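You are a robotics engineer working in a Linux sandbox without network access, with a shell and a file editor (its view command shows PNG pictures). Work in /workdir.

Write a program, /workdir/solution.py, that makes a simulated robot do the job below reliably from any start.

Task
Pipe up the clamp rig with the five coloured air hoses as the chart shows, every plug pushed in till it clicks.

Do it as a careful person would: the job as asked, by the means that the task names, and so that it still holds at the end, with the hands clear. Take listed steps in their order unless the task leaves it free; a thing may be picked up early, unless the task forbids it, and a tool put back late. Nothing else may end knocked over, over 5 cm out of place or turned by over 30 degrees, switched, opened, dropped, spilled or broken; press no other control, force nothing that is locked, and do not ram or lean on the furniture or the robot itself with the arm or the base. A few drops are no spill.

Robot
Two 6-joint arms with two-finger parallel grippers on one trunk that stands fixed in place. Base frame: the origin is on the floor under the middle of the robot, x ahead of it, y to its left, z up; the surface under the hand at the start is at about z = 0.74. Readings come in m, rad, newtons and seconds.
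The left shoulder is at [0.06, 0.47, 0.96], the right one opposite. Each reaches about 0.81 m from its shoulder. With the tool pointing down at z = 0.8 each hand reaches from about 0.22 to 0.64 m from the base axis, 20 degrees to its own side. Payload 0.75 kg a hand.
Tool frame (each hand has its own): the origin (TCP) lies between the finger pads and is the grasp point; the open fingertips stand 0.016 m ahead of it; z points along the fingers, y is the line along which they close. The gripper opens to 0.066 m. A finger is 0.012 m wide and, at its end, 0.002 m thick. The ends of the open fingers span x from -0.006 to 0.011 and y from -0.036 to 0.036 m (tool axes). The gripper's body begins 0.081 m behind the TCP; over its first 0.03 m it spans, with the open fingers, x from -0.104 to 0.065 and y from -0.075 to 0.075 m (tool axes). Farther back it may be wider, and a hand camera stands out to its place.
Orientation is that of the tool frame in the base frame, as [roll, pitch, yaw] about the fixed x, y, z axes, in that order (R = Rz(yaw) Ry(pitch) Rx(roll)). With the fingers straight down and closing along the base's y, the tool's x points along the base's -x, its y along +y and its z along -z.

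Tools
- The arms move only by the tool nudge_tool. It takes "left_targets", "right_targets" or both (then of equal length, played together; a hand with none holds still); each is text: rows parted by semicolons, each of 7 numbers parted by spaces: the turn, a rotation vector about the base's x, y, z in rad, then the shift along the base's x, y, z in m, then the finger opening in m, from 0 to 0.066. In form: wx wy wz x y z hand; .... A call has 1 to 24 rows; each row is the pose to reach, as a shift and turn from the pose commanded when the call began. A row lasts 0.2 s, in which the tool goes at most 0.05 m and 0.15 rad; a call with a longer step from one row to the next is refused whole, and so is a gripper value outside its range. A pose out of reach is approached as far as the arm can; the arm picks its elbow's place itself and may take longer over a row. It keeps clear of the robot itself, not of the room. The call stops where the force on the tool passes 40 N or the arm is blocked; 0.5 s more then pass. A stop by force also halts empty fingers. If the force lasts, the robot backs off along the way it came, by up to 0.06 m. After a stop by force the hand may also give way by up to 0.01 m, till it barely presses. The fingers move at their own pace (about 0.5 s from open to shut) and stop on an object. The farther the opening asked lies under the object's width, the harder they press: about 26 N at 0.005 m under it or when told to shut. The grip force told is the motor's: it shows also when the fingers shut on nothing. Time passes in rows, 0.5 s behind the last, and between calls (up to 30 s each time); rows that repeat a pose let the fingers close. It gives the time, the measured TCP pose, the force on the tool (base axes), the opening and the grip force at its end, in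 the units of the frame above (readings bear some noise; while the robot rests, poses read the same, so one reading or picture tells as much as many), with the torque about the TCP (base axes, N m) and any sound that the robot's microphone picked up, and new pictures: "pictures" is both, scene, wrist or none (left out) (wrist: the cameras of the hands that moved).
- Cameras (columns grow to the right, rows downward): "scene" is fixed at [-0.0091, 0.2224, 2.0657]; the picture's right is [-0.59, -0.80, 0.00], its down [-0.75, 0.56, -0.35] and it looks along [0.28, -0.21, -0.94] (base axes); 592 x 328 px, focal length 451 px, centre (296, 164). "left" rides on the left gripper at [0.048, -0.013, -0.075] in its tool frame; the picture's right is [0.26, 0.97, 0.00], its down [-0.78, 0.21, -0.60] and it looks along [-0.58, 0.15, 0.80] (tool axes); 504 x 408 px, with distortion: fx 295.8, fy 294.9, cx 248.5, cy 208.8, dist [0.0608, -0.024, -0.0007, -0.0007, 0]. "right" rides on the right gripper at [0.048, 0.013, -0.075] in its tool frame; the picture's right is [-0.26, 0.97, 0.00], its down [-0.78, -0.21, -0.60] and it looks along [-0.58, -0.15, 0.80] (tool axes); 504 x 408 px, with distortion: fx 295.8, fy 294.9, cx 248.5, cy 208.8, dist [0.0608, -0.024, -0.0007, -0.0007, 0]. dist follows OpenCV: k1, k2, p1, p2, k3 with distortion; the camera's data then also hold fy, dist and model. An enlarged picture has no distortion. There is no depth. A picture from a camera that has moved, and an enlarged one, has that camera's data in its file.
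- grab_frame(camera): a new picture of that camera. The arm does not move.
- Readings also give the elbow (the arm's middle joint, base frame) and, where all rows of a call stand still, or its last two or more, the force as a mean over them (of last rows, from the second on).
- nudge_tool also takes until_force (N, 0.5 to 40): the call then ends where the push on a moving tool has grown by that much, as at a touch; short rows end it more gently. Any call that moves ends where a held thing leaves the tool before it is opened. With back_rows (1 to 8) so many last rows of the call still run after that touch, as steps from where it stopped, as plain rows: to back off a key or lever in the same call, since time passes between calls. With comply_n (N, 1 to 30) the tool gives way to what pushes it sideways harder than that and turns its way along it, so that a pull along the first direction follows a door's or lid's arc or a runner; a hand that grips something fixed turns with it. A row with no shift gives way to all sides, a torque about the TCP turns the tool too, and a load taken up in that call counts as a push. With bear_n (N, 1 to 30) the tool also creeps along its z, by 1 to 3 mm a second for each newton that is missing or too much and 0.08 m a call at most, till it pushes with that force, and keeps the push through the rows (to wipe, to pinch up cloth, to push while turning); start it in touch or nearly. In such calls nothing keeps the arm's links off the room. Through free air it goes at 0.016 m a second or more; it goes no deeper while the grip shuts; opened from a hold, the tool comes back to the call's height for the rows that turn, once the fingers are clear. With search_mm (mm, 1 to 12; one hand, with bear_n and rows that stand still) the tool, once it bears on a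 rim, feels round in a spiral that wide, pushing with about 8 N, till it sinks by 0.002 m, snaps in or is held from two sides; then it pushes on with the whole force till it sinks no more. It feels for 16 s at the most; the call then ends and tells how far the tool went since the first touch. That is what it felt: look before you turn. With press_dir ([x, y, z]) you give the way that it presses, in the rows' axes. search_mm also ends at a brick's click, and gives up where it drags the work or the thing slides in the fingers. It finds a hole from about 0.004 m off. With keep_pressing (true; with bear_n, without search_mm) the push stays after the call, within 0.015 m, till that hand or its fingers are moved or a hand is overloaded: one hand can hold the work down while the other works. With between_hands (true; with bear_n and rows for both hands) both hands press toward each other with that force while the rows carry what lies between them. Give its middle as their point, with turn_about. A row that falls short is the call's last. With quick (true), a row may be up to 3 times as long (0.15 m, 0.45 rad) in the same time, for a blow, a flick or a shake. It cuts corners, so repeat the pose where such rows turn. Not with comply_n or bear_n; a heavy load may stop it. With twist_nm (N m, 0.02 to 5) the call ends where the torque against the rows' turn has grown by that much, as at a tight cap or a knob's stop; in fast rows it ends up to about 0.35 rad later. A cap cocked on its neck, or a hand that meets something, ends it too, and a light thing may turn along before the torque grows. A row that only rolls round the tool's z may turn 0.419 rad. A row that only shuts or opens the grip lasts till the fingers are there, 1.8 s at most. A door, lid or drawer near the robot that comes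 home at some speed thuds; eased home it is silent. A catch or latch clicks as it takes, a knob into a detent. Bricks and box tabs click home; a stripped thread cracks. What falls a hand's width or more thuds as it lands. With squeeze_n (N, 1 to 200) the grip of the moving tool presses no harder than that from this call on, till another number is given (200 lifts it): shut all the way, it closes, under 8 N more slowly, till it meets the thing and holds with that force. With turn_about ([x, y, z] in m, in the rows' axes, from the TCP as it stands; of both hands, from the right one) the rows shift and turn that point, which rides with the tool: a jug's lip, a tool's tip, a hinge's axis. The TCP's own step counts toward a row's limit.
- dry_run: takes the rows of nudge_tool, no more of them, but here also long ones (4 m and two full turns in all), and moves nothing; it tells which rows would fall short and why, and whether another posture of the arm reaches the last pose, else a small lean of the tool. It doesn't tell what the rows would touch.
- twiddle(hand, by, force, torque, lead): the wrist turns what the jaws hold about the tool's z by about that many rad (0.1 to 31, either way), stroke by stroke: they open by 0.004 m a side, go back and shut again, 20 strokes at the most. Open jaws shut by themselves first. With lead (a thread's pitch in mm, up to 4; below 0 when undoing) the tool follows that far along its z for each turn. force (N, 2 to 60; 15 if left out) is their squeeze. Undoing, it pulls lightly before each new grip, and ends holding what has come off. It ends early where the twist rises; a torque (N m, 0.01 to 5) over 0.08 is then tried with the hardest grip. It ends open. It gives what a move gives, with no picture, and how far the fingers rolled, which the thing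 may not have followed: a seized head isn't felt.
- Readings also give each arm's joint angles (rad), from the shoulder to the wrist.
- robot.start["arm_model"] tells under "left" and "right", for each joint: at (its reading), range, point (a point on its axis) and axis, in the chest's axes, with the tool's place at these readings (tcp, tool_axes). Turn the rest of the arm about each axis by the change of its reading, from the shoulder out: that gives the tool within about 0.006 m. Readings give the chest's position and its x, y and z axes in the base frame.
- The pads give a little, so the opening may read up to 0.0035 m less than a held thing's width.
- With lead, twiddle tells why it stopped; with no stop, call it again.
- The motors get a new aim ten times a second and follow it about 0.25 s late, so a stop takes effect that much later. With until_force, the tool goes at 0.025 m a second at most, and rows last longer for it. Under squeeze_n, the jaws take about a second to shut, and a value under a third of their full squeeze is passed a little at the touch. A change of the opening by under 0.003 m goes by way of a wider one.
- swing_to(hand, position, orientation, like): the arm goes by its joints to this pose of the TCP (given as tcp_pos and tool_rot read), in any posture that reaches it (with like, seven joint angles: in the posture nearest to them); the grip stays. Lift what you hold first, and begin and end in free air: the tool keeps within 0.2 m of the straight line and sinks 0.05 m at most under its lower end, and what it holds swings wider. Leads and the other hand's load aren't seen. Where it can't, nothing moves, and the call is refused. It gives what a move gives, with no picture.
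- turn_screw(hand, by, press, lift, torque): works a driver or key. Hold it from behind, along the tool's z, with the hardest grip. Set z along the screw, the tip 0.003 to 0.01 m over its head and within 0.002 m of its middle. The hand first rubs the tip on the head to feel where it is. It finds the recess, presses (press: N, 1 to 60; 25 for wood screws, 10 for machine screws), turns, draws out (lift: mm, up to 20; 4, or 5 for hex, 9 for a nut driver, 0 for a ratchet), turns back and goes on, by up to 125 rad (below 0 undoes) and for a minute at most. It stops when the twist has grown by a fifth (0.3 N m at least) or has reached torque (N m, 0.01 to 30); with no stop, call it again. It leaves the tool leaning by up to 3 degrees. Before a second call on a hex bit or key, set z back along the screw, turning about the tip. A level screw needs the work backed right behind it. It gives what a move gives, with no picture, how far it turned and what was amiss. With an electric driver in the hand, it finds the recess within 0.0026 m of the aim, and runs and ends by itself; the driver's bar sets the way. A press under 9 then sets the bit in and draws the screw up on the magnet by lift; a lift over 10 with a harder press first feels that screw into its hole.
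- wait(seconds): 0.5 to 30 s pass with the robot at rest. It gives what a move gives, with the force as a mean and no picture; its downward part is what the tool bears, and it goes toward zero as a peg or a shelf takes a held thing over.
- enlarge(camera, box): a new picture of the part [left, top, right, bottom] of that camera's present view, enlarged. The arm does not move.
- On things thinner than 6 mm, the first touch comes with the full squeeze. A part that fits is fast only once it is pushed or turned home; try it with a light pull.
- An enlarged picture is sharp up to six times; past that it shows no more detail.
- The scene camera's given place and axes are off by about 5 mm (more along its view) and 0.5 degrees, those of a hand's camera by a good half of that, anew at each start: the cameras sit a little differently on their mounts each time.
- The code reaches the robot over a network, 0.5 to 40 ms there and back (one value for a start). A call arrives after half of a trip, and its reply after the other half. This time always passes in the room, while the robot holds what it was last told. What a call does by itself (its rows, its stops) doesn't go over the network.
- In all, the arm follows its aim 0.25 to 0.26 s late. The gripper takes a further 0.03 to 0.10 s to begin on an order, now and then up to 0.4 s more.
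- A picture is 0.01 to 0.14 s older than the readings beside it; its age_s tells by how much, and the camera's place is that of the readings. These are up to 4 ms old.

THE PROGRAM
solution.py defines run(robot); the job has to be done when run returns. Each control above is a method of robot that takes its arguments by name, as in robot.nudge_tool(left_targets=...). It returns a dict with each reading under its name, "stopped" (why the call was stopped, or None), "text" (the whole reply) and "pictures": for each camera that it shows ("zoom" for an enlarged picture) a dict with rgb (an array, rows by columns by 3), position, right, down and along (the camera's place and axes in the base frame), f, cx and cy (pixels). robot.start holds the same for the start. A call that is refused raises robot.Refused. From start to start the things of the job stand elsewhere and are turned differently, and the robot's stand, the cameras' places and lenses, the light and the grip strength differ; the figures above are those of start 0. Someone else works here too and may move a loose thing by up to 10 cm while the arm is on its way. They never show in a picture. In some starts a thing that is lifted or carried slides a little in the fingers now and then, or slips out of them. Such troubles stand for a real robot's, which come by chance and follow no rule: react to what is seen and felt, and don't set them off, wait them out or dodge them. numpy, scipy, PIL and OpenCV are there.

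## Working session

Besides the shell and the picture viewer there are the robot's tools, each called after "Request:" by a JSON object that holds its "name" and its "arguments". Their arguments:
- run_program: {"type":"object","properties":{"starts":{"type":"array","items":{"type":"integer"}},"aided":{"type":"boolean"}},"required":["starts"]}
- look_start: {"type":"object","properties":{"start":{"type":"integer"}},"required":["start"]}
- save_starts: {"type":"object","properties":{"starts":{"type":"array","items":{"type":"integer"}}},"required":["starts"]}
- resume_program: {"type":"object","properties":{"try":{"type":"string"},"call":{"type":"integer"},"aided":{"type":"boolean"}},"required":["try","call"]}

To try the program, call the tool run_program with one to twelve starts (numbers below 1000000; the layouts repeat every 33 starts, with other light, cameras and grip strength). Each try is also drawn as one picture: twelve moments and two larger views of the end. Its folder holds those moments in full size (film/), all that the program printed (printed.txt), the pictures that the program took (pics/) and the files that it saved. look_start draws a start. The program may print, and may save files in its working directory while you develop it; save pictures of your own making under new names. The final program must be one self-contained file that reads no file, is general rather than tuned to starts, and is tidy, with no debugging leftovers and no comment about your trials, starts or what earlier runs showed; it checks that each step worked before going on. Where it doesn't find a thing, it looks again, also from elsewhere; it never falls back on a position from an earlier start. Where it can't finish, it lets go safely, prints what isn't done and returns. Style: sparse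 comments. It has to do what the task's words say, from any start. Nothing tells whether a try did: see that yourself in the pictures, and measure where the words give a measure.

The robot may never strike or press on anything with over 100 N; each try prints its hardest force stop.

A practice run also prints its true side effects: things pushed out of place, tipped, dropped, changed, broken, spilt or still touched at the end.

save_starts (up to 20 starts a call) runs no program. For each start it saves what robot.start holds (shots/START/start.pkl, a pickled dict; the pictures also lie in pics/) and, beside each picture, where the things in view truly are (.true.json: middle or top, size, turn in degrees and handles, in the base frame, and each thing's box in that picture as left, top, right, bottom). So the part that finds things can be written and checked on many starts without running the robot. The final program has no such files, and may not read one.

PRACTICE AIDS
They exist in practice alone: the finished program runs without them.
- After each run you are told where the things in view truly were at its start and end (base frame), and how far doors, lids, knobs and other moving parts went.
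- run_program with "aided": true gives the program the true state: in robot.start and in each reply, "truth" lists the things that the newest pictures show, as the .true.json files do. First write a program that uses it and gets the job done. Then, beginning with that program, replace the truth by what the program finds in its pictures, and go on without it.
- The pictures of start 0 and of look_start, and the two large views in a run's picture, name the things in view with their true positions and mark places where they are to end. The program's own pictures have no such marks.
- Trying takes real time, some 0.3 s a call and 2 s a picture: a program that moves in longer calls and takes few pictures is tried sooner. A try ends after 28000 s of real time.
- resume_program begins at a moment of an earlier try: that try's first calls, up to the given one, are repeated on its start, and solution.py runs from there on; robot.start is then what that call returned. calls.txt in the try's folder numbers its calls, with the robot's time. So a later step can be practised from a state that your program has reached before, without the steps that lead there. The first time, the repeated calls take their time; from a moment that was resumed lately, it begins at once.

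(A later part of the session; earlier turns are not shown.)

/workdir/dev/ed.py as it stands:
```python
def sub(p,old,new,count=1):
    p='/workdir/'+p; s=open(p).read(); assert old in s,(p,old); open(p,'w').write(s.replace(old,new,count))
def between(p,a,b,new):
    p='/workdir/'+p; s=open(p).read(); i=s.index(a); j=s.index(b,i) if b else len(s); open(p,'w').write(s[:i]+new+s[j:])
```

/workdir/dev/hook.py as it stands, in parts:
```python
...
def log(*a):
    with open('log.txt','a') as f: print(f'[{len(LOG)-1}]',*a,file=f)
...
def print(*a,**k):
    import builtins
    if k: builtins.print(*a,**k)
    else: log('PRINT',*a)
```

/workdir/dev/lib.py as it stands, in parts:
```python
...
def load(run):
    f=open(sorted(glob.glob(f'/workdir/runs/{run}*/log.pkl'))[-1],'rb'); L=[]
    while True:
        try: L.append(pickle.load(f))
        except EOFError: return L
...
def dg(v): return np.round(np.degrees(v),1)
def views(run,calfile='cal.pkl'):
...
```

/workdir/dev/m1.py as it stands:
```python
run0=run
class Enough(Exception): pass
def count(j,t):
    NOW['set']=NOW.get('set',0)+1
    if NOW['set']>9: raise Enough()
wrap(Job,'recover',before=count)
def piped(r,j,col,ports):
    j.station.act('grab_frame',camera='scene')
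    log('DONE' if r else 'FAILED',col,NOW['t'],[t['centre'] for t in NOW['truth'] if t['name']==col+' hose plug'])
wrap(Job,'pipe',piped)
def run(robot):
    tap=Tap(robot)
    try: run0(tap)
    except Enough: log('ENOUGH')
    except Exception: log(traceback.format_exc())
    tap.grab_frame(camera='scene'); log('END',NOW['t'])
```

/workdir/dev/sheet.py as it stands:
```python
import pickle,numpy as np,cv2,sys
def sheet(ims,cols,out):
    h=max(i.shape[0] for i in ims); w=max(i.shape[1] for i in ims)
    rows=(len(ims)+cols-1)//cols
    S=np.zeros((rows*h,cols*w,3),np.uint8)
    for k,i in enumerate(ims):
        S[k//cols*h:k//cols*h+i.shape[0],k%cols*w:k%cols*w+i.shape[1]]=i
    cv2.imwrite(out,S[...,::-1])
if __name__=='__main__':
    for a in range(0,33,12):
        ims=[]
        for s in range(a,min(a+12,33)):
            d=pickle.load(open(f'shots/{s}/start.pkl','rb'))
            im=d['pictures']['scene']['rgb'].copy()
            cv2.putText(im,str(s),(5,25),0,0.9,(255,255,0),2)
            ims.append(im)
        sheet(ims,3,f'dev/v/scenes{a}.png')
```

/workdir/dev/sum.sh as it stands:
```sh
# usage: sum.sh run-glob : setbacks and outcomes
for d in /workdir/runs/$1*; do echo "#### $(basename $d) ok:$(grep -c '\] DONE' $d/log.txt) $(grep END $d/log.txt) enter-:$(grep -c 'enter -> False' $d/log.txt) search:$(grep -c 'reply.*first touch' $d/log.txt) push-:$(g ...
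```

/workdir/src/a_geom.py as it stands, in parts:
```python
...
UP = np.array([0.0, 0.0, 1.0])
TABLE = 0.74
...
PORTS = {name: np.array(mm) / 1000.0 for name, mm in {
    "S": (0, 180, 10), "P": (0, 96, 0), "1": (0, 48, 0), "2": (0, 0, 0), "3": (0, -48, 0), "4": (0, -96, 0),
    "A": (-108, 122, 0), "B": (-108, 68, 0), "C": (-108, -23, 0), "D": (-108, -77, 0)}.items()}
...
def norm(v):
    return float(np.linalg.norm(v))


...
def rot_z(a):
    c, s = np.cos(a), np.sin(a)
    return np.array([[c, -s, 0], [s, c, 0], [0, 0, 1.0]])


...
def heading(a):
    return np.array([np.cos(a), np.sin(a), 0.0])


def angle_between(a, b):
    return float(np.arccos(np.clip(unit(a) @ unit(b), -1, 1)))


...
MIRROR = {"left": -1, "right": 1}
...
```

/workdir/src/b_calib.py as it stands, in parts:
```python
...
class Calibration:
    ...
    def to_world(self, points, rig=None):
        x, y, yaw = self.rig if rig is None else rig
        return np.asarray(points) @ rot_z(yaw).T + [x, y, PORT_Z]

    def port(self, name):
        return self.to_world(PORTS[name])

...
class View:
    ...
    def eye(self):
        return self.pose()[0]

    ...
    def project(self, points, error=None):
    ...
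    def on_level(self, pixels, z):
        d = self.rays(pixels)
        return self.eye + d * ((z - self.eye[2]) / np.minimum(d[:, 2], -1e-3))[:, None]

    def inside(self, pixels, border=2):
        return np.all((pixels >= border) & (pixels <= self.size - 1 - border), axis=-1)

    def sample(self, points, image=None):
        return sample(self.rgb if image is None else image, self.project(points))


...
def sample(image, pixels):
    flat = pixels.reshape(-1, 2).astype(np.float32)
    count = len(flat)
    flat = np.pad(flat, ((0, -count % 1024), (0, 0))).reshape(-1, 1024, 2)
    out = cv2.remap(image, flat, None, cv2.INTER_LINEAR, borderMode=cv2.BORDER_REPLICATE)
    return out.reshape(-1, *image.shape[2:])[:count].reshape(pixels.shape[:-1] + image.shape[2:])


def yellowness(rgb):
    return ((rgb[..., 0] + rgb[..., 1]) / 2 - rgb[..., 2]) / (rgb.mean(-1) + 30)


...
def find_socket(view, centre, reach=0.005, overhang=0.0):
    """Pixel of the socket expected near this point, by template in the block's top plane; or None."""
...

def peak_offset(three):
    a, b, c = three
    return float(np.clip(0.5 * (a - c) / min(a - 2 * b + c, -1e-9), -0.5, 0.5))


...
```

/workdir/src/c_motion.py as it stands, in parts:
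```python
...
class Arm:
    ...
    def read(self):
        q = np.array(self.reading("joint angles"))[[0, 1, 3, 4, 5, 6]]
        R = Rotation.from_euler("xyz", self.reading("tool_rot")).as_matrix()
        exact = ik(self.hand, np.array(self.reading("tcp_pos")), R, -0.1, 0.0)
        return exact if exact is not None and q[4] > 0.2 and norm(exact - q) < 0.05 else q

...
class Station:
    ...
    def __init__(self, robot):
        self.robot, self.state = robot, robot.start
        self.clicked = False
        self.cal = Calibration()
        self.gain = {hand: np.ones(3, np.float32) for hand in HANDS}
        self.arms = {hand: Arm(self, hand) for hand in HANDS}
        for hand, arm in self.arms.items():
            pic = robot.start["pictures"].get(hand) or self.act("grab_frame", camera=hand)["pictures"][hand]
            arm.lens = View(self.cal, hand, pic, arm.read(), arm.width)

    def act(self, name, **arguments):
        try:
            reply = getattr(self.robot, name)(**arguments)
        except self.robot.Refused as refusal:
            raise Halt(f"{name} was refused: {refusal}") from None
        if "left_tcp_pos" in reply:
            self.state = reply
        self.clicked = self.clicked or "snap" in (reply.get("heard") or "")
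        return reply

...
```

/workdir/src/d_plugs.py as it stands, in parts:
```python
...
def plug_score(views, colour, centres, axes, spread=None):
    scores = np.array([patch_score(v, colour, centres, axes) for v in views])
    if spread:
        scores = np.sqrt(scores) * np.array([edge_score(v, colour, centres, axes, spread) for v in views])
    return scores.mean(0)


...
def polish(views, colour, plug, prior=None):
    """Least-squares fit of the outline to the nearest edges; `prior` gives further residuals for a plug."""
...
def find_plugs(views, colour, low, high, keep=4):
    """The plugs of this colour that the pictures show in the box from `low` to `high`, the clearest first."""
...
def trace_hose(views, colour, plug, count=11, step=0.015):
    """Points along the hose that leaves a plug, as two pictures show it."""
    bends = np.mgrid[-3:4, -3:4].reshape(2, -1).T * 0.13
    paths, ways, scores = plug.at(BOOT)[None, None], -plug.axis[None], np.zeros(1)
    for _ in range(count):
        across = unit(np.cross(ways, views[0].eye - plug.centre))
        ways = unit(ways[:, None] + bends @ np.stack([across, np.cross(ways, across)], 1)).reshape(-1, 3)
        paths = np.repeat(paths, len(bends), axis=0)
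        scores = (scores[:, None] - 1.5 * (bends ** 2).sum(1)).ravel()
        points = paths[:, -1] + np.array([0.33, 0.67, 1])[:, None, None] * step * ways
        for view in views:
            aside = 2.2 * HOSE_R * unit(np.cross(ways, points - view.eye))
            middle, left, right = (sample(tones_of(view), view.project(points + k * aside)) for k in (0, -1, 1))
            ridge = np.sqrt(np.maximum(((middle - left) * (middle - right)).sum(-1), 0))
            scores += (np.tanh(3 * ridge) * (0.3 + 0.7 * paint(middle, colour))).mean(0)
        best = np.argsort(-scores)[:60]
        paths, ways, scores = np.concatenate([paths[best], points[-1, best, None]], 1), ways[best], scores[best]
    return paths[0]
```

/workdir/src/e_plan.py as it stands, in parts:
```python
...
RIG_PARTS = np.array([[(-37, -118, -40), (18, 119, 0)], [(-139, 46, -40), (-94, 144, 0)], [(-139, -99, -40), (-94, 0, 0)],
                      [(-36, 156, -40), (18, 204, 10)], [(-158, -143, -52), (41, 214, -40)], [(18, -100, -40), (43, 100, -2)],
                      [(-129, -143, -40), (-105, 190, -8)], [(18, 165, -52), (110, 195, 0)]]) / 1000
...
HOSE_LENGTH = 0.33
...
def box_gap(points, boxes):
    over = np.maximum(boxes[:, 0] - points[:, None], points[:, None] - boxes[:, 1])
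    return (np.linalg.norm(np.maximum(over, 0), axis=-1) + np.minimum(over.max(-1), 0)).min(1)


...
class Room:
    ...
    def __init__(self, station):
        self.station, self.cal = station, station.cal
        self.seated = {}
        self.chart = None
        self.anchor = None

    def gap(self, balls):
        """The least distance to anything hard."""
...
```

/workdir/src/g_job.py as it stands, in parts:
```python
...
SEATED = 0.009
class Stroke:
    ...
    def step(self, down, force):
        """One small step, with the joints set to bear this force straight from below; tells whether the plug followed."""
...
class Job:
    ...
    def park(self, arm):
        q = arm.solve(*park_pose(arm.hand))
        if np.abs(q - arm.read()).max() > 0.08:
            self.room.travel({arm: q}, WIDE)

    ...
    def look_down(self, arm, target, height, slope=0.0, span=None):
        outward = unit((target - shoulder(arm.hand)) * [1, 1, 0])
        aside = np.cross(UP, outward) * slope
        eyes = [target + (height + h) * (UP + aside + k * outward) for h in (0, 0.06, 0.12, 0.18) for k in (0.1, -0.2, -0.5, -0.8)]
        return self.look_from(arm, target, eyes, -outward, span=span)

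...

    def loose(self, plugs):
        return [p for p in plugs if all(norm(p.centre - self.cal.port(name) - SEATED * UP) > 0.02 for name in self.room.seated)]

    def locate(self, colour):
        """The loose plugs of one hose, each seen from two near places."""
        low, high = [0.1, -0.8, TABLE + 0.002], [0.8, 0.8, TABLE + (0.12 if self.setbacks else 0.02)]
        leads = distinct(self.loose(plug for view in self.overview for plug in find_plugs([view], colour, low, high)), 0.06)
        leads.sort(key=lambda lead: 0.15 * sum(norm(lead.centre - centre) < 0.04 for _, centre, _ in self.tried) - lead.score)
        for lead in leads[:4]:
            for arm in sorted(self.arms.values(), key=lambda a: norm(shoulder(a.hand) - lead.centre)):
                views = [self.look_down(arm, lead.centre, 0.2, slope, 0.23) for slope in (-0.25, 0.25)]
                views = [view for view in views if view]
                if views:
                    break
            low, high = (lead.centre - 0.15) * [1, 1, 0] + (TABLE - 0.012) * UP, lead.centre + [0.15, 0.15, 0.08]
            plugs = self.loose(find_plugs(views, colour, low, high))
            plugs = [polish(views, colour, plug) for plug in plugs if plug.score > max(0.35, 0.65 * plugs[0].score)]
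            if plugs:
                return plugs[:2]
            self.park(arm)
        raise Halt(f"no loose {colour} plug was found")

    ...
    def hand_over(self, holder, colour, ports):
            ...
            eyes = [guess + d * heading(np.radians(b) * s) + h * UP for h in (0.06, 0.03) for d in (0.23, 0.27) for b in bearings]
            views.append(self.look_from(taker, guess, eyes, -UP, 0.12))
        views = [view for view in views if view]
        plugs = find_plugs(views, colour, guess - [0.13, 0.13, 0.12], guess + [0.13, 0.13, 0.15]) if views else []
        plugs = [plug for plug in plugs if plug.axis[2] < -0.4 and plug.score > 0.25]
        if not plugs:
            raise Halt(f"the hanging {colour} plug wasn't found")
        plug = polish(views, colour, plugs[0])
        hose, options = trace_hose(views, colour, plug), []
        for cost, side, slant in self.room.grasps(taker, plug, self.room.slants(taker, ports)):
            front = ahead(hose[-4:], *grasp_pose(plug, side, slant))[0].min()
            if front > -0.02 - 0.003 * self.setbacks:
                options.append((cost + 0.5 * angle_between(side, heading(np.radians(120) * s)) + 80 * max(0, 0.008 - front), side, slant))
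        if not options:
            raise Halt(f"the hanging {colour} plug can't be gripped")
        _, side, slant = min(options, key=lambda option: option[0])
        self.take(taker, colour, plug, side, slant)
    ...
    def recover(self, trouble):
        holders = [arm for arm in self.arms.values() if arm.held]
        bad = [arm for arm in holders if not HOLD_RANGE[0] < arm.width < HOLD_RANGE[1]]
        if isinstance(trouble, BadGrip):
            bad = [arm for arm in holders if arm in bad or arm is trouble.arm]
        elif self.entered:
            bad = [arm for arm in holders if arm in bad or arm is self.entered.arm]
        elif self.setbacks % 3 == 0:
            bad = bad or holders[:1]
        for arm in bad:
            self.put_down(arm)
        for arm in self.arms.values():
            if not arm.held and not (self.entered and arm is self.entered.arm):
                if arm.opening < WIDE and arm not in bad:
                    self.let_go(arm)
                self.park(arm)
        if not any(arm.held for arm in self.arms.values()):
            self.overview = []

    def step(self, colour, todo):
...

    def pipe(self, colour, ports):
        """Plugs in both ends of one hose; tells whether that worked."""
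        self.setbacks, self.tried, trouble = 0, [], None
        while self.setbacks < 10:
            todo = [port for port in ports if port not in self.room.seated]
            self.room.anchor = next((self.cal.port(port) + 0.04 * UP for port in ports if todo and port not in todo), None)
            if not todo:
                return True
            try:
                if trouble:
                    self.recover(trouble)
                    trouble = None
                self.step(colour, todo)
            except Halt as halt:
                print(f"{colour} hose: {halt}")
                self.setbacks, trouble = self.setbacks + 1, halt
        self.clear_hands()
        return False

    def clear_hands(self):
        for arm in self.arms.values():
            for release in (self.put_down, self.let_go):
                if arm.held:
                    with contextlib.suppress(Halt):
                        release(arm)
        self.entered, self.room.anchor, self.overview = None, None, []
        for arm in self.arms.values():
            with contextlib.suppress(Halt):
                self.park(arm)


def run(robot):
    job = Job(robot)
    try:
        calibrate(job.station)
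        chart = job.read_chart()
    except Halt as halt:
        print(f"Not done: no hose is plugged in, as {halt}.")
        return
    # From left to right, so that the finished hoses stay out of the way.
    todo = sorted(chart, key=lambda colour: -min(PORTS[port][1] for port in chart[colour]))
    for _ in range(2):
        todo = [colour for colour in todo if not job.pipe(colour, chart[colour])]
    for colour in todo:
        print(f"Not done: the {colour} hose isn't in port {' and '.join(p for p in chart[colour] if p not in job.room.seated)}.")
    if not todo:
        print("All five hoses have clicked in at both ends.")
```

```bash
cd /workdir; python3 - <<'E'
exec(open('/workdir/dev/ed.py').read())
sub('src/d_plugs.py','    return paths[0]','    return paths[0], scores[0] / count / len(views)')
sub('src/d_plugs.py','as two pictures show it."""','as two pictures show it, and how clearly it shows (0 to 1)."""')
sub('src/g_job.py','hose, options = trace_hose(views, colour, plug), []','hose, options = trace_hose(views, colour, plug)[0], []')
E
cat > dev/t40.py <<'E'
exec(open('/workdir/dev/lib.py').read())
import re
from multiprocessing import Pool
def one(run):
    out=[]
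    txt=open(f'/workdir/runs/{run}/log.txt').read(); L,cal,V=views(run)
    for m in re.finditer(r"\[(\d+)\]   find (white|green) 2 \| \[(.*?)\]",txt):
        n,col=int(m.group(1)),m.group(2); c=np.array(m.group(3).split(),float)/1e3
        if c[2]>0.83: continue
        far=[V[k] for k in sorted(V) if k<=n][-2:]
        T=[np.array(x['centre']) for v in far for x in v.truth if x['name']==col+' hose plug']
        for p in find_plugs(far,col,(c-0.15)*[1,1,0]+(TABLE-0.012)*UP,c+[.15,.15,.08]):
            if p.score<0.25: continue
            p=polish(far,col,p); loc=(p.centre-cal.to_world(np.zeros(3)))@rot_z(cal.rig[2])
            out.append((min([norm(p.centre-t) for t in T]+[1])<0.02,col[0],round(p.score,2),round(trace_hose(far,col,p,5)[1],2),int(box_gap(loc[None],RIG_PARTS)[0]*1e3),f"{run[9:]}/{n}"))
    return out
R=sum(Pool(2).map(one,sys.argv[1:]),[])
for t in (True,False): print(t,*[f"{r[1]} {r[2]} {r[3]} g{r[4]}"+(f" ({r[5]})" if (r[3]<.55)==t else '')+';' for r in sorted(R) if r[0]==t])
E
python3 dev/t40.py 023_start0 023_start8 023_start27 023_start3 023_start15 023_start20
```

```text
True g 0.3 0.77 g27; g 0.35 0.81 g22; g 0.45 0.99 g19; g 0.47 0.64 g63; g 0.51 0.26 g66 (8/290); g 0.51 0.86 g70; g 0.52 0.88 g86; g 0.53 0.3 g44 (8/290); g 0.53 0.97 g71; g 0.53 0.99 g54; g 0.54 0.66 g17; g 0.54 0.98 g106; g 0.54 0.99 g30; g 0.55 0.49 g40 (8/329); g 0.55 0.75 g76; g 0.55 0.76 g76; g 0.55 0.94 g84; g 0.55 0.97 g84; g 0.55 0.98 g114; g 0.56 0.93 g47; g 0.56 0.97 g76; g 0.56 0.99 g99; g 0.57 0.97 g114; g 0.58 0.99 g114; g 0.59 0.99 g114; w 0.39 0.9 g9; w 0.45 0.98 g45; w 0.45 0.98 g88; w 0.51 0.99 g69; w 0.52 0.28 g130 (8/460); w 0.52 0.82 g10; w 0.52 0.99 g102; w 0.55 0.9 g57; w 0.56 0.97 g38; w 0.56 0.98 g80; w 0.56 1.0 g35; w 0.57 1.0 g77; w 0.58 0.62 g96; w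 0.58 0.73 g37; w 0.6 0.71 g38; w 0.6 0.97 g53; w 0.64 0.93 g6;
False w 0.25 0.06 g102; w 0.25 0.25 g-1; w 0.25 0.39 g-11; w 0.26 0.41 g-12; w 0.26 0.53 g15; w 0.26 0.54 g34; w 0.26 0.56 g-9 (8/587); w 0.26 0.6 g25 (8/651); w 0.27 0.32 g-3; w 0.27 0.67 g218 (8/646); w 0.27 0.76 g106 (27/585); w 0.29 0.53 g-1; w 0.29 0.58 g6 (3/460); w 0.29 0.65 g46 (3/608); w 0.29 0.91 g105 (27/585); w 0.3 0.54 g12; w 0.31 0.44 g27; w 0.31 0.46 g66; w 0.31 0.65 g35 (3/608); w 0.31 0.74 g-3 (3/499); w 0.33 0.64 g22 (3/608);
```

```bash
cd /workdir; python3 - <<'E'
exec(open('/workdir/dev/ed.py').read())
sub('src/d_plugs.py','    return paths[0], scores[0] / count / len(views)','    return paths[0]')
sub('src/d_plugs.py','as two pictures show it, and how clearly it shows (0 to 1)."""','as two pictures show it."""')
sub('src/g_job.py','hose, options = trace_hose(views, colour, plug)[0], []','hose, options = trace_hose(views, colour, plug), []')
E
cat > dev/t41.py <<'E'
exec(open('/workdir/dev/lib.py').read())
import re,collections
C=collections.Counter(); S=[]; E=[]
for run in sys.argv[1:]:
    L,cal,V=views(run); ns=sorted(int(re.findall(r'\d+',os.path.basename(f))[0]) for f in glob.glob(f'runs/{run}/state*.pkl'))
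    for n,v in V.items():
        if n<ns[0] or L[n][0]!='grab_frame' or v.opening<0.06 or v.eye[2]<1.0: continue
        seated=pickle.load(open(f'runs/{run}/state{max(k for k in ns if k<=n)}.pkl','rb'))['seated']
        for name in PORTS:
            c=cal.port(name)
            if not v.inside(v.project(c),15) or norm(v.eye-c)>0.45: continue
            hit=find_socket(v,c,0.008) is not None
            C[name in seated,hit]+=1
            if name in seated and hit: print(run,n,name,dg(angle_between(v.eye-c,UP)),end='; ')
print(C)
E
python3 dev/t41.py 023_start0 023_start8 023_start27 023_start3 023_start15 023_start20
```

```text
023_start0 331 2 50.9; 023_start0 342 2 41.1; 023_start0 352 2 29.3; 023_start0 354 2 32.7; 023_start0 397 2 52.5; 023_start0 411 2 47.0; 023_start0 418 2 37.3; 023_start0 420 2 43.8; 023_start0 427 2 34.8; 023_start0 429 2 34.4; 023_start0 437 2 50.9; 023_start0 439 2 47.6; 023_start0 451 2 51.0; 023_start0 462 2 32.4; 023_start0 467 2 31.8; 023_start0 469 2 33.2; 023_start0 477 2 38.3; 023_start0 479 2 33.2; 023_start8 449 C 38.9; 023_start8 451 C 35.5; 023_start8 453 C 27.7; 023_start8 455 3 34.4; 023_start8 455 C 34.2; 023_start8 544 4 46.5; 023_start8 546 C 36.1; 023_start8 548 C 31.5; 023_start8 550 4 17.9; 023_start8 576 4 41.5; 023_start8 576 C 39.5; 023_start8 578 C 27.9; 023_start8 580 4 34.9; 023_start8 580 C 26.5; 023_start8 582 4 27.6; 023_start8 592 4 31.2; 023_start8 592 C 9.6; 023_start8 625 4 42.9; 023_start8 625 C 36.8; 023_start8 627 C 34.2; 023_start8 629 4 37.7; 023_start8 629 C 24.3; 023_start8 631 3 31.9; 023_start8 631 4 25.1; 023_start8 631 C 32.8; 023_start27 525 3 45.6; 023_start27 532 3 25.3; 023_start27 654 3 45.8; 023_start27 654 4 50.1; 023_start27 654 C 37.7; 023_start27 661 C 22.4; 023_start27 663 C 27.0; 023_start27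 665 C 27.2; 023_start27 667 3 21.9; 023_start27 667 4 12.2; 023_start27 667 C 31.6; 023_start3 481 3 46.3; 023_start3 481 C 38.1; 023_start3 488 C 41.4; 023_start3 490 C 24.0; 023_start3 492 C 28.1; 023_start3 494 C 32.9; 023_start3 590 3 53.2; 023_start3 597 3 28.9; 023_start3 597 4 21.3; 023_start3 599 3 36.5; 023_start3 599 C 17.0; 023_start3 601 4 32.9; 023_start3 601 C 23.5; 023_start3 603 4 24.0; Counter({(True, False): 671, (False, True): 403, (False, False): 98, (True, True): 68})
```

```bash
cd /workdir; cat > dev/t41.py <<'E'
exec(open('/workdir/dev/lib.py').read())
import re,collections
from multiprocessing import Pool
col=dict(zip('SP1B2A3C4D','red red blue blue yellow yellow green green white white'.split()))
def one(run):
    out=[]
    L,cal,V=views(run); ns=sorted(int(re.findall(r'\d+',os.path.basename(f))[0]) for f in glob.glob(f'runs/{run}/state*.pkl'))
    for n,v in V.items():
        if n<ns[0] or L[n][0]!='grab_frame' or v.opening<0.06 or v.eye[2]<1.0: continue
        seated=pickle.load(open(f'runs/{run}/state{max(k for k in ns if k<=n)}.pkl','rb'))['seated']
        for name in PORTS:
            c=cal.port(name)
            if not v.inside(v.project(c),15) or norm(v.eye-c)>0.45: continue
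            px=find_socket(v,c,0.008)
            if px is None: continue
            at=v.on_level([px],c[2])[0]
            ring=v.sample(at+np.array([0.0075*heading(a) for a in np.linspace(0,6.283,24,endpoint=False)])); y=yellowness(ring)
            hole=v.sample(at+np.array([0.002*heading(a) for a in np.linspace(0,6.283,8,endpoint=False)])).mean()/np.median(ring.mean(1))
            out.append((name in seated and not(run.endswith('t0') and name=='2'),col[name][0],y.min()/np.median(y),hole,plug_score([v],col[name],(at+SEATED*UP)[None],-UP[None],0.001)[0],f"{run[9:]}/{n}{name}"))
    return out
R=sum(Pool(2).map(one,sys.argv[1:]),[])
for t in (True,False):
    X=np.array([r[2:5] for r in R if r[0]==t]); print(t,len(X)); print(np.percentile(X,[0,5,25,50,75,95,100],axis=0).T.round(2))
print([r[5] for r in R if r[0] and r[2]>0.4])
E
python3 dev/t41.py 023_start0 023_start8 023_start27 023_start3 023_start15 023_start20
```

```text
True 50
[[-0.38 -0.14  0.03  0.12  0.25  0.41  0.54]
 [ 0.72  0.79  0.99  1.11  1.31  1.68  1.78]
 [ 0.12  0.2   0.37  0.46  0.51  0.57  0.59]]
False 421
[[0.   0.32 0.82 0.89 0.93 0.96 0.98]
 [0.16 0.22 0.31 0.35 0.37 0.49 1.28]
 [0.   0.   0.   0.   0.06 0.13 0.23]]
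['8/4553', '27/6673', '3/5973']
```

```bash
cd /workdir; cat > /tmp/e3.py <<'E'
exec(open('/workdir/dev/ed.py').read())
G='src/g_job.py'
sub('src/b_calib.py','def peak_offset(three):','''def is_open(view, centre):
    """Whether the picture shows this socket with its dark mouth free."""
    pixel = find_socket(view, centre, 0.008)
    if pixel is None:
        return False
    circle = np.array([heading(a) for a in np.arange(12) * np.pi / 6])
    mouth, ring = (np.median(view.sample(view.on_level([pixel], centre[2]) + r * circle).mean(1)) for r in (0.002, 0.0075))
    return mouth < 0.55 * ring


def peak_offset(three):''')
sub('src/c_motion.py','''        self.clicked = False
''','''        self.clicked = self.popped = False
''')
sub('src/c_motion.py','''        self.clicked = self.clicked or "snap" in (reply.get("heard") or "")
''','''        heard = reply.get("heard") or ""
        self.clicked, self.popped = self.clicked or "snap" in heard, self.popped or "pop" in heard
''')
between(G,'    def loose(self','    def locate(self','''    def inspect(self):
        """Looks over the rig with the free hands, and strikes off the ports that have come open again."""
        self.station.popped = False
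        for arm in [arm for arm in self.arms.values() if not arm.held]:
            for x, slope in ((-0.08, -0.2), (-0.02, 0.2)):
                view = self.look_down(arm, self.cal.to_world([x, 0.04 - 0.07 * MIRROR[arm.hand], 0]), 0.27, slope)
                for name in [name for name in self.room.seated if view and is_open(view, self.cal.port(name))]:
                    print(f"{self.room.seated.pop(name)} hose: it has come out of port {name}")
            self.park(arm)

    def loose(self, plugs):
        anchor = self.room.anchor
        return [p for p in plugs if all(norm(p.centre - self.cal.port(name) - SEATED * UP) > 0.02 for name in self.room.seated)
                and (anchor is None or norm(p.centre - anchor) < HOSE_LENGTH + 0.04)]

''')
between(G,'        leads.sort(key=lambda lead','            for arm in sorted(self.arms','''        leads.sort(key=lambda lead: 0.15 * sum(norm(lead.centre - centre) < 0.04 for _, centre, _ in self.tried) - lead.score
                   + 0.15 * (self.room.gap((np.r_[lead.centre[:2], TABLE + 0.01][None], 0)) < 0))
        for lead in leads[:5]:
''')
sub(G,'''        if not any(arm.held for arm in self.arms.values()):
            self.overview = []
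''','''        if self.station.popped and not self.entered:
            self.inspect()
        if not any(arm.held for arm in self.arms.values()):
            self.overview = []
''')
between(G,'''            todo = [port for port in ports if port not in self.room.seated]
            self.room.anchor''','''            except Halt as halt:
                print(f"{colour} hose''','''            try:
                if trouble:
                    self.recover(trouble)
                    trouble = None
                todo = self.open_ports(ports)
                if not todo:
                    return
                self.step(colour, todo)
                self.open_ports(ports)
''')
between(G,'''    def pipe(self, colour, ports):''','''        self.setbacks, self.tried''','''    def pipe(self, colour, ports):
        """Plugs in both ends of one hose."""
''')
sub(G,'''        self.clear_hands()
        return False
''','''        self.clear_hands()
''')
between(G,'    todo = sorted(chart,',None,'''    colours = sorted(chart, key=lambda colour: -min(PORTS[port][1] for port in chart[colour]))
    for _ in range(3):
        for colour in colours:
            job.pipe(colour, chart[colour])
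        with contextlib.suppress(Halt):
            job.inspect()
        job.clear_hands()
        if len(job.room.seated) == len(PORTS):
            print("All five hoses have clicked in at both ends.")
            return
    for colour in colours:
        for port in job.open_ports(chart[colour]):
            print(f"Not done: the {colour} hose isn't in port {port}.")
''')
E
python3 /tmp/e3.py; python3 - <<'E'
exec(open('/workdir/dev/ed.py').read())
G='src/g_job.py'
# the anchor follows from the hose in hand and the seated ports
sub('src/e_plan.py','''        self.anchor = None

''','''        self.hose = None

    @property
    def anchor(self):
        """Where the hose being worked on leaves the rig, if one end of it is in."""
        ports = [name for name, colour in self.seated.items() if colour == self.hose]
        return self.cal.port(ports[0]) + 0.04 * UP if len(ports) == 1 else None

''')
sub(G,'''                todo = self.open_ports(ports)
''','''                todo = [port for port in ports if port not in self.room.seated]
''')
sub(G,'''                self.open_ports(ports)
''','')
sub(G,'self.setbacks, self.tried, trouble = 0, [], None','self.room.hose, self.setbacks, self.tried, trouble = colour, 0, [], None')
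sub(G,'self.entered, self.room.anchor, self.overview = None, None, []','self.entered, self.overview = None, []')
sub(G,'''        for port in job.open_ports(chart[colour]):
            print(''','''        for port in set(chart[colour]) - set(job.room.seated):
            print(''')
sub('dev/m1.py',"log('DONE' if r else 'FAILED'","log('DONE' if all(p in j.room.seated for p in ports) else 'FAILED'")
sub('dev/m1.py',">9",">13")
E
sed -n '/def pipe/,$p' src/g_job.py; sh dev/mk.sh m1
```

```text
    def pipe(self, colour, ports):
        """Plugs in both ends of one hose."""
        self.room.hose, self.setbacks, self.tried, trouble = colour, 0, [], None
        while self.setbacks < 10:
            try:
                if trouble:
                    self.recover(trouble)
                    trouble = None
                todo = [port for port in ports if port not in self.room.seated]
                if not todo:
                    return
                self.step(colour, todo)
            except Halt as halt:
                print(f"{colour} hose: {halt}")
                self.setbacks, trouble = self.setbacks + 1, halt
        self.clear_hands()

    def clear_hands(self):
        for arm in self.arms.values():
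            for release in (self.put_down, self.let_go):
                if arm.held:
                    with contextlib.suppress(Halt):
                        release(arm)
        self.entered, self.overview = None, []
        for arm in self.arms.values():
            with contextlib.suppress(Halt):
                self.park(arm)


def run(robot):
    job = Job(robot)
    try:
        calibrate(job.station)
        chart = job.read_chart()
    except Halt as halt:
        print(f"Not done: no hose is plugged in, as {halt}.")
        return
    # From left to right, so that the finished hoses stay out of the way.
    colours = sorted(chart, key=lambda colour: -min(PORTS[port][1] for port in chart[colour]))
    for _ in range(3):
        for colour in colours:
            job.pipe(colour, chart[colour])
        with contextlib.suppress(Halt):
            job.inspect()
        job.clear_hands()
        if len(job.room.seated) == len(PORTS):
            print("All five hoses have clicked in at both ends.")
            return
    for colour in colours:
        for port in set(chart[colour]) - set(job.room.seated):
            print(f"Not done: the {colour} hose isn't in port {port}.")
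ok
```

Request:
{"name": "run_program", "arguments": {"starts": [0,8,27,5,11,22,30,17], "aided": true}}

```text
start 0: the program ran to its end; ended at 758 s after 464 calls; force stops 0; side effects: none; picture: runs/024_start0/film.png
truly, at the start (base frame, m): red air hose middle [0.536, -0.268, 0.744]; red hose plug middle [0.44, -0.326, 0.748], turned -154.0 degrees; red hose plug middle [0.425, -0.287, 0.747], turned -158.0 degrees; blue air hose middle [0.495, 0.279, 0.744]; blue hose plug middle [0.389, 0.313, 0.747], turned 151.0 degrees; blue hose plug middle [0.408, 0.35, 0.747], turned 153.0 degrees; yellow air hose middle [0.399, -0.344, 0.744]; yellow hose plug middle [0.295, -0.336, 0.747], turned -180.0 degrees; yellow hose plug middle [0.296, -0.294, 0.748], turned 178.0 degrees; green air hose middle [0.418, 0.157, 0.744]; green hose plug middle [0.305, 0.175, 0.747], turned 146.0 degrees; green hose plug middle [0.329, 0.209, 0.747], turned 144.0 degrees; white air hose middle [0.271, -0.177, 0.744]; white hose plug middle [0.25, -0.067, 0.747], turned 89.0 degrees; white hose plug middle [0.292, -0.067, 0.747], turned 91.0 degrees; hose chart middle [0.754, 0.003, 0.873], turned -101.0 degrees
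truly, at the end (base frame, m): red air hose middle [0.526, 0.041, 0.913]; red hose plug middle [0.518, 0.011, 0.8], turned 22.0 degrees; red hose plug middle [0.518, 0.094, 0.811], turned -96.0 degrees; blue air hose middle [0.473, -0.014, 0.904]; blue hose plug middle [0.518, -0.037, 0.8], turned 86.0 degrees; blue hose plug middle [0.41, -0.016, 0.801], turned -79.0 degrees; yellow air hose middle [0.472, -0.029, 0.901]; yellow hose plug middle [0.518, -0.085, 0.8], turned 60.0 degrees; yellow hose plug middle [0.41, 0.037, 0.801], turned -92.0 degrees; green air hose middle [0.461, -0.092, 0.901]; green hose plug middle [0.518, -0.133, 0.8], turned 85.0 degrees; green hose plug middle [0.41, -0.107, 0.8], turned -7.0 degrees; white air hose middle [0.464, -0.166, 0.899]; white hose plug middle [0.41, -0.161, 0.801], turned 123.0 degrees; white hose plug middle [0.518, -0.181, 0.8], turned 55.0 degrees

start 8: the program ran to its end; ended at 772 s after 480 calls; force stops 0; side effects: none; picture: runs/024_start8/film.png
truly, at the start (base frame, m): red air hose middle [0.374, -0.255, 0.744]; red hose plug middle [0.271, -0.234, 0.747], turned 170.0 degrees; red hose plug middle [0.279, -0.192, 0.747], turned 169.0 degrees; blue air hose middle [0.5, 0.351, 0.744]; blue hose plug middle [0.41, 0.285, 0.747], turned -155.0 degrees; blue hose plug middle [0.392, 0.323, 0.747], turned -154.0 degrees; yellow air hose middle [0.491, -0.365, 0.744]; yellow hose plug middle [0.384, -0.4, 0.747], turned -173.0 degrees; yellow hose plug middle [0.379, -0.358, 0.747], turned -172.0 degrees; green air hose middle [0.392, 0.154, 0.746]; green hose plug middle [0.294, 0.116, 0.747], turned 101.0 degrees; green hose plug middle [0.319, 0.149, 0.748], turned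 -39.0 degrees; white air hose middle [0.318, -0.099, 0.744]; white hose plug middle [0.272, 0.003, 0.747], turned 102.0 degrees; white hose plug middle [0.313, 0.013, 0.747], turned 104.0 degrees; hose chart middle [0.771, -0.059, 0.873], turned -79.0 degrees
truly, at the end (base frame, m): red air hose middle [0.521, 0.037, 0.911]; red hose plug middle [0.518, 0.011, 0.8], turned 73.0 degrees; red hose plug middle [0.518, 0.095, 0.81], turned -68.0 degrees; blue air hose middle [0.473, -0.016, 0.905]; blue hose plug middle [0.518, -0.037, 0.8], turned 78.0 degrees; blue hose plug middle [0.41, -0.017, 0.8], turned -72.0 degrees; yellow air hose middle [0.445, -0.035, 0.885]; yellow hose plug middle [0.411, 0.037, 0.801], turned 130.0 degrees; yellow hose plug middle [0.518, -0.085, 0.8], turned 67.0 degrees; green air hose middle [0.444, -0.069, 0.868]; green hose plug middle [0.518, -0.133, 0.8], turned 109.0 degrees; green hose plug middle [0.41, -0.108, 0.801], turned -3.0 degrees; white air hose middle [0.475, -0.16, 0.905]; white hose plug middle [0.518, -0.181, 0.8], turned 63.0 degrees; white hose plug middle [0.41, -0.161, 0.801], turned -51.0 degrees

start 27: the program ran to its end; ended at 830 s after 507 calls; force stops 1, the hardest at 47 N; side effects: none; picture: runs/024_start27/film.png
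truly, at the start (base frame, m): red air hose middle [0.466, -0.26, 0.744]; red hose plug middle [0.368, -0.305, 0.747], turned -158.0 degrees; red hose plug middle [0.352, -0.266, 0.747], turned -159.0 degrees; blue air hose middle [0.416, 0.391, 0.744]; blue hose plug middle [0.319, 0.335, 0.747], turned -162.0 degrees; blue hose plug middle [0.306, 0.375, 0.747], turned -160.0 degrees; yellow air hose middle [0.406, -0.466, 0.744]; yellow hose plug middle [0.294, -0.477, 0.747], turned 175.0 degrees; yellow hose plug middle [0.298, -0.435, 0.747], turned 176.0 degrees; green air hose middle [0.353, 0.232, 0.744]; green hose plug middle [0.253, 0.181, 0.747], turned -165.0 degrees; green hose plug middle [0.242, 0.221, 0.747], turned -163.0 degrees; white air hose middle [0.243, -0.156, 0.744]; white hose plug middle [0.201, -0.052, 0.747], turned 100.0 degrees; white hose plug middle [0.242, -0.044, 0.747], turned 102.0 degrees; hose chart middle [0.652, -0.006, 0.873], turned -96.0 degrees
truly, at the end (base frame, m): red air hose middle [0.469, 0.038, 0.914]; red hose plug middle [0.468, 0.011, 0.801], turned 38.0 degrees; red hose plug middle [0.467, 0.095, 0.811], turned -81.0 degrees; blue air hose middle [0.427, -0.009, 0.901]; blue hose plug middle [0.468, -0.037, 0.801], turned 94.0 degrees; blue hose plug middle [0.36, -0.017, 0.8], turned -74.0 degrees; yellow air hose middle [0.409, -0.025, 0.895]; yellow hose plug middle [0.36, 0.037, 0.801], turned 55.0 degrees; yellow hose plug middle [0.467, -0.085, 0.801], turned 67.0 degrees; green air hose middle [0.419, -0.11, 0.908]; green hose plug middle [0.467, -0.133, 0.801], turned 95.0 degrees; green hose plug middle [0.36, -0.107, 0.801], turned -13.0 degrees; white air hose middle [0.422, -0.143,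 0.894]; white hose plug middle [0.36, -0.161, 0.801], turned 121.0 degrees; white hose plug middle [0.468, -0.181, 0.8], turned 68.0 degrees

start 5: the program ran to its end; ended at 1004 s after 564 calls; force stops 0; side effects: none; picture: runs/024_start5/film.png
truly, at the start (base frame, m): red air hose middle [0.522, -0.276, 0.749]; red hose plug middle [0.449, -0.334, 0.747], turned -141.0 degrees; red hose plug middle [0.426, -0.299, 0.748], turned -140.0 degrees; blue air hose middle [0.49, 0.353, 0.744]; blue hose plug middle [0.381, 0.33, 0.747], turned -180.0 degrees; blue hose plug middle [0.38, 0.372, 0.747], turned -178.0 degrees; yellow air hose middle [0.54, -0.475, 0.744]; yellow hose plug middle [0.429, -0.487, 0.747], turned 175.0 degrees; yellow hose plug middle [0.432, -0.445, 0.747], turned 176.0 degrees; green air hose middle [0.377, 0.146, 0.744]; green hose plug middle [0.272, 0.103, 0.747], turned 174.0 degrees; green hose plug middle [0.277, 0.144, 0.747], turned 172.0 degrees; white air hose middle [0.302, -0.108, 0.744]; white hose plug middle [0.284, 0.003, 0.747], turned 87.0 degrees; white hose plug middle [0.326, 0.002, 0.747], turned 89.0 degrees; hose chart middle [0.71, -0.144, 0.873], turned -108.0 degrees
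truly, at the end (base frame, m): red air hose middle [0.569, 0.052, 0.872]; red hose plug middle [0.518, 0.011, 0.8], turned 49.0 degrees; red hose plug middle [0.518, 0.096, 0.81], turned -93.0 degrees; blue air hose middle [0.476, -0.009, 0.901]; blue hose plug middle [0.518, -0.037, 0.8], turned 85.0 degrees; blue hose plug middle [0.41, -0.017, 0.801], turned -71.0 degrees; yellow air hose middle [0.459, -0.023, 0.895]; yellow hose plug middle [0.41, 0.037, 0.8], turned 78.0 degrees; yellow hose plug middle [0.517, -0.084, 0.8], turned 68.0 degrees; green air hose middle [0.46, -0.088, 0.895]; green hose plug middle [0.518, -0.133, 0.801], turned 72.0 degrees; green hose plug middle [0.41, -0.107, 0.8], turned -16.0 degrees; white air hose middle [0.466, -0.139, 0.899]; white hose plug middle [0.517, -0.181, 0.801], turned 52.0 degrees; white hose plug middle [0.41, -0.162, 0.8], turned 146.0 degrees

start 11: the program ran to its end; ended at 1128 s after 633 calls; force stops 0; side effects: none; picture: runs/024_start11/film.png
truly, at the start (base frame, m): red air hose middle [0.419, -0.26, 0.744]; red hose plug middle [0.308, -0.271, 0.747], turned 175.0 degrees; red hose plug middle [0.312, -0.229, 0.747], turned 175.0 degrees; blue air hose middle [0.591, 0.259, 0.744]; blue hose plug middle [0.48, 0.245, 0.747], turned 175.0 degrees; blue hose plug middle [0.483, 0.287, 0.747], turned 177.0 degrees; yellow air hose middle [0.526, -0.389, 0.744]; yellow hose plug middle [0.417, -0.417, 0.747], turned -177.0 degrees; yellow hose plug middle [0.415, -0.375, 0.747], turned -176.0 degrees; green air hose middle [0.425, 0.141, 0.744]; green hose plug middle [0.316, 0.114, 0.748], turned 161.0 degrees; green hose plug middle [0.333, 0.152, 0.747],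 turned 154.0 degrees; white air hose middle [0.296, -0.103, 0.744]; white hose plug middle [0.32, 0.006, 0.747], turned 65.0 degrees; white hose plug middle [0.358, -0.01, 0.747], turned 67.0 degrees
truly, at the end (base frame, m): red air hose middle [0.572, 0.044, 0.914]; red hose plug middle [0.568, 0.01, 0.8], turned 20.0 degrees; red hose plug middle [0.567, 0.095, 0.81], turned -86.0 degrees; blue air hose middle [0.511, -0.012, 0.907]; blue hose plug middle [0.568, -0.037, 0.8], turned 101.0 degrees; blue hose plug middle [0.46, -0.017, 0.8], turned 61.0 degrees; yellow air hose middle [0.524, -0.016, 0.893]; yellow hose plug middle [0.46, 0.036, 0.801], turned 74.0 degrees; yellow hose plug middle [0.568, -0.085, 0.8], turned 64.0 degrees; green air hose middle [0.508, -0.074, 0.883]; green hose plug middle [0.568, -0.133, 0.8], turned 66.0 degrees; white air hose middle [0.524, -0.137, 0.896]; white hose plug middle [0.568, -0.181, 0.8], turned 57.0 degrees; white hose plug middle [0.46, -0.162, 0.801], turned 33.0 degrees

start 22: the program ran to its end; ended at 904 s after 574 calls; force stops 0; side effects: none; picture: runs/024_start22/film.png
truly, at the start (base frame, m): red air hose middle [0.426, -0.261, 0.744]; red hose plug middle [0.318, -0.269, 0.747], turned 179.0 degrees; red hose plug middle [0.318, -0.227, 0.747], turned 176.0 degrees; blue air hose middle [0.55, 0.236, 0.746]; blue hose plug middle [0.443, 0.271, 0.748], turned -32.0 degrees; blue hose plug middle [0.47, 0.317, 0.747], turned 158.0 degrees; yellow air hose middle [0.539, -0.337, 0.744]; yellow hose plug middle [0.449, -0.404, 0.747], turned -154.0 degrees; yellow hose plug middle [0.431, -0.366, 0.747], turned -153.0 degrees; green air hose middle [0.452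, 0.227, 0.744]; green hose plug middle [0.339, 0.211, 0.747], turned 178.0 degrees; green hose plug middle [0.345, 0.256, 0.747], turned 173.0 degrees; white air hose middle [0.319, -0.001, 0.744]; white hose plug middle [0.261, 0.088, 0.747], turned 125.0 degrees; white hose plug middle [0.295, 0.111, 0.747], turned 124.0 degrees
truly, at the end (base frame, m): red air hose middle [0.528, 0.04, 0.912]; red hose plug middle [0.518, 0.011, 0.8], turned 10.0 degrees; red hose plug middle [0.518, 0.096, 0.811], turned -34.0 degrees; blue air hose middle [0.457, -0.073, 0.884]; blue hose plug middle [0.41, -0.016, 0.8], turned -27.0 degrees; blue hose plug middle [0.518, -0.037, 0.801], turned -122.0 degrees; yellow air hose middle [0.468, -0.019, 0.899]; yellow hose plug middle [0.411, 0.037, 0.8], turned 116.0 degrees; yellow hose plug middle [0.517, -0.085, 0.8], turned 66.0 degrees; green air hose middle [0.464, -0.111, 0.908]; green hose plug middle [0.518, -0.133, 0.8], turned 83.0 degrees; white air hose middle [0.453, -0.187, 0.905]; white hose plug middle [0.41, -0.161, 0.801], turned -42.0 degrees; white hose plug middle [0.518, -0.181, 0.8], turned -91.0 degrees

start 30: the program ran to its end; ended at 1260 s after 654 calls; force stops 0; side effects: none; picture: runs/024_start30/film.png
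truly, at the start (base frame, m): red air hose middle [0.471, -0.348, 0.744]; red hose plug middle [0.361, -0.329, 0.747], turned 159.0 degrees; red hose plug middle [0.376, -0.29, 0.747], turned 160.0 degrees; blue air hose middle [0.534, 0.306, 0.744]; blue hose plug middle [0.429, 0.342, 0.747], turned 154.0 degrees; blue hose plug middle [0.439, 0.361, 0.747], turned 162.0 degrees; yellow air hose middle [0.485, -0.497, 0.744]; yellow hose plug middle [0.373, -0.491, 0.747], turned 166.0 degrees; yellow hose plug middle [0.384, -0.45, 0.747], turned 167.0 degrees; green air hose middle [0.426, 0.258, 0.744]; green hose plug middle [0.336, 0.193, 0.747], turned -155.0 degrees; green hose plug middle [0.318, 0.229, 0.747], turned -154.0 degrees; white air hose middle [0.305, -0.022, 0.744]; white hose plug middle [0.288, 0.089, 0.747], turned 87.0 degrees; white hose plug middle [0.33, 0.087, 0.747], turned 88.0 degrees; hose chart middle [0.746, 0.068, 0.873], turned -100.0 degrees
truly, at the end (base frame, m): red air hose middle [0.522, 0.045, 0.914]; red hose plug middle [0.518, 0.011, 0.801], turned 20.0 degrees; red hose plug middle [0.517, 0.095, 0.811], turned -84.0 degrees; blue air hose middle [0.471, -0.016, 0.904]; blue hose plug middle [0.518, -0.037, 0.8], turned 100.0 degrees; blue hose plug middle [0.41, -0.017, 0.8], turned -74.0 degrees; yellow air hose middle [0.456, -0.024, 0.897]; yellow hose plug middle [0.41, 0.037, 0.8], turned 125.0 degrees; yellow hose plug middle [0.517, -0.085, 0.8], turned 68.0 degrees; green air hose middle [0.468, -0.111, 0.908]; green hose plug middle [0.518, -0.133, 0.801], turned 90.0 degrees; white air hose middle [0.469, -0.176, 0.897]; white hose plug middle [0.41, -0.162, 0.8], turned 45.0 degrees; white hose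 plug middle [0.518, -0.181, 0.8], turned 69.0 degrees

start 17: the program ran to its end; ended at 1685 s after 860 calls; force stops 1, the hardest at 40 N; side effects: none; picture: runs/024_start17/film.png
truly, at the start (base frame, m): red air hose middle [0.379, -0.349, 0.744]; red hose plug middle [0.269, -0.333, 0.747], turned 161.0 degrees; red hose plug middle [0.283, -0.293, 0.747], turned 161.0 degrees; blue air hose middle [0.537, 0.35, 0.744]; blue hose plug middle [0.439, 0.294, 0.747], turned -162.0 degrees; blue hose plug middle [0.426, 0.334, 0.747], turned -161.0 degrees; yellow air hose middle [0.444, -0.417, 0.744]; yellow hose plug middle [0.347, -0.474, 0.747], turned -161.0 degrees; yellow hose plug middle [0.333, -0.434, 0.747], turned -160.0 degrees; green air hose middle [0.39, 0.221, 0.744]; green hose plug middle [0.296, 0.162, 0.747], turned -160.0 degrees; green hose plug middle [0.28, 0.201, 0.747], turned -158.0 degrees; white air hose middle [0.266, -0.081, 0.744]; white hose plug middle [0.284, 0.03, 0.747], turned 69.0 degrees; white hose plug middle [0.324, 0.015, 0.747], turned 70.0 degrees; hose chart middle [0.742, -0.007, 0.873], turned -81.0 degrees
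truly, at the end (base frame, m): red air hose middle [0.532, 0.049, 0.913]; red hose plug middle [0.518, 0.011, 0.8], turned 19.0 degrees; red hose plug middle [0.518, 0.096, 0.811], turned -23.0 degrees; blue air hose middle [0.478, -0.006, 0.9]; blue hose plug middle [0.518, -0.037, 0.8], turned 91.0 degrees; blue hose plug middle [0.41, -0.016, 0.801], turned -75.0 degrees; yellow air hose middle [0.46, -0.025, 0.894]; yellow hose plug middle [0.41, 0.037, 0.801], turned 61.0 degrees; yellow hose plug middle [0.517, -0.084, 0.8], turned 66.0 degrees; green air hose middle [0.479, -0.174, 0.843]; green hose plug middle [0.518, -0.133, 0.801], turned 85.0 degrees; white air hose middle [0.487, -0.176, 0.836]; white hose plug middle [0.41, -0.161, 0.801], turned 109.0 degrees; white hose plug middle [0.518, -0.18, 0.801], turned 56.0 degrees
```

```bash
cd /workdir; sh dev/sum.sh 024 120; for s in 11 22 30 17; do grep "DONE green\|push -> .* C " runs/024_start$s/log.txt | cut -c1-120; done
```

```text
#### 024_start0 ok:5 [464] END 758.4 enter-:1 search:1 push-:0
#### 024_start11 ok:5 [633] END 1127.9 enter-:6 search:6 push-:0
[234] blue hose: the plug in the left hand isn't seen
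[490] white hose: the hanging white plug can't be gripped
[556] white hose: the left arm can't reach that far
[556] white hose: the plug in the left hand can't be brought to its port
#### 024_start17 ok:9 [860] END 1684.7 enter-:5 search:5 push-:0
[403] white hose: the white plug is no longer where it was
[563] white hose: the hanging white plug can't be gripped
[571] white hose: the hanging white plug wasn't found
[579] white hose: the hanging white plug can't be gripped
[630] white hose: the white plug is no longer where it was
[637] FAILED white 1302.0 [[0.304, -0.403, 0.748], [0.288, -0.367, 0.747]]
[685] white hose: the hanging white plug can't be gripped
[819] white hose:  row 4 (left hand): the force on the tool passed its limit at 40 N (the readings are from after the st
#### 024_start22 ok:5 [574] END 903.8 enter-:2 search:2 push-:1
[129] red hose: the plug in the left hand didn't click into port S
[464] white hose: the white plug is no longer where it was
#### 024_start27 ok:5 [507] END 830.4 enter-:4 search:4 push-:0
[119] red hose:  row 1 (right hand): the force on the tool passed its limit at 47 N (the readings are from after the sto
#### 024_start30 ok:5 [654] END 1259.5 enter-:3 search:3 push-:0
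[389] white hose: the hanging white plug wasn't found
[527] white hose: the left arm can't reach that far
[527] white hose: the plug in the left hand can't be brought to its port
[564] white hose: the plug in the right hand is not held
#### 024_start5 ok:5 [564] END 1004.1 enter-:1 search:1 push-:0
[64] red hose:  row 1 (right hand): the held thing left the tool; the commanded pose is now the measured one
[486] white hose: the left arm can't reach that far
[486] white hose: the plug in the left hand can't be brought to its port
#### 024_start8 ok:5 [480] END 771.6 enter-:1 search:1 push-:0
[461]   push -> True C [ -2.2   0.  -11.5] [0.6, 5.7, 17.6] 5
[466] DONE green 782.0 [[0.568, -0.133, 0.8], [0.46, -0.107, 0.8]]
[427]   push -> True C [ -4.1   1.2 -11.2] [8.6, -10.0, 19.0] 6
[432] DONE green 646.3 [[0.518, -0.133, 0.8], [0.41, -0.107, 0.801]]
[360]   push -> True C [ -1.6   1.4 -11.2] [8.9, -13.9, 9.7] 3
[365] DONE green 592.2 [[0.518, -0.133, 0.801], [0.41, -0.107, 0.8]]
[372]   push -> True C [ -4.1   0.3 -12.2] [4.2, 3.7, 20.7] 6
[377] DONE green 600.4 [[0.517, -0.133, 0.801], [0.41, -0.107, 0.801]]
[651] DONE green 1321.6 [[0.518, -0.133, 0.801], [0.41, -0.107, 0.801]]
```

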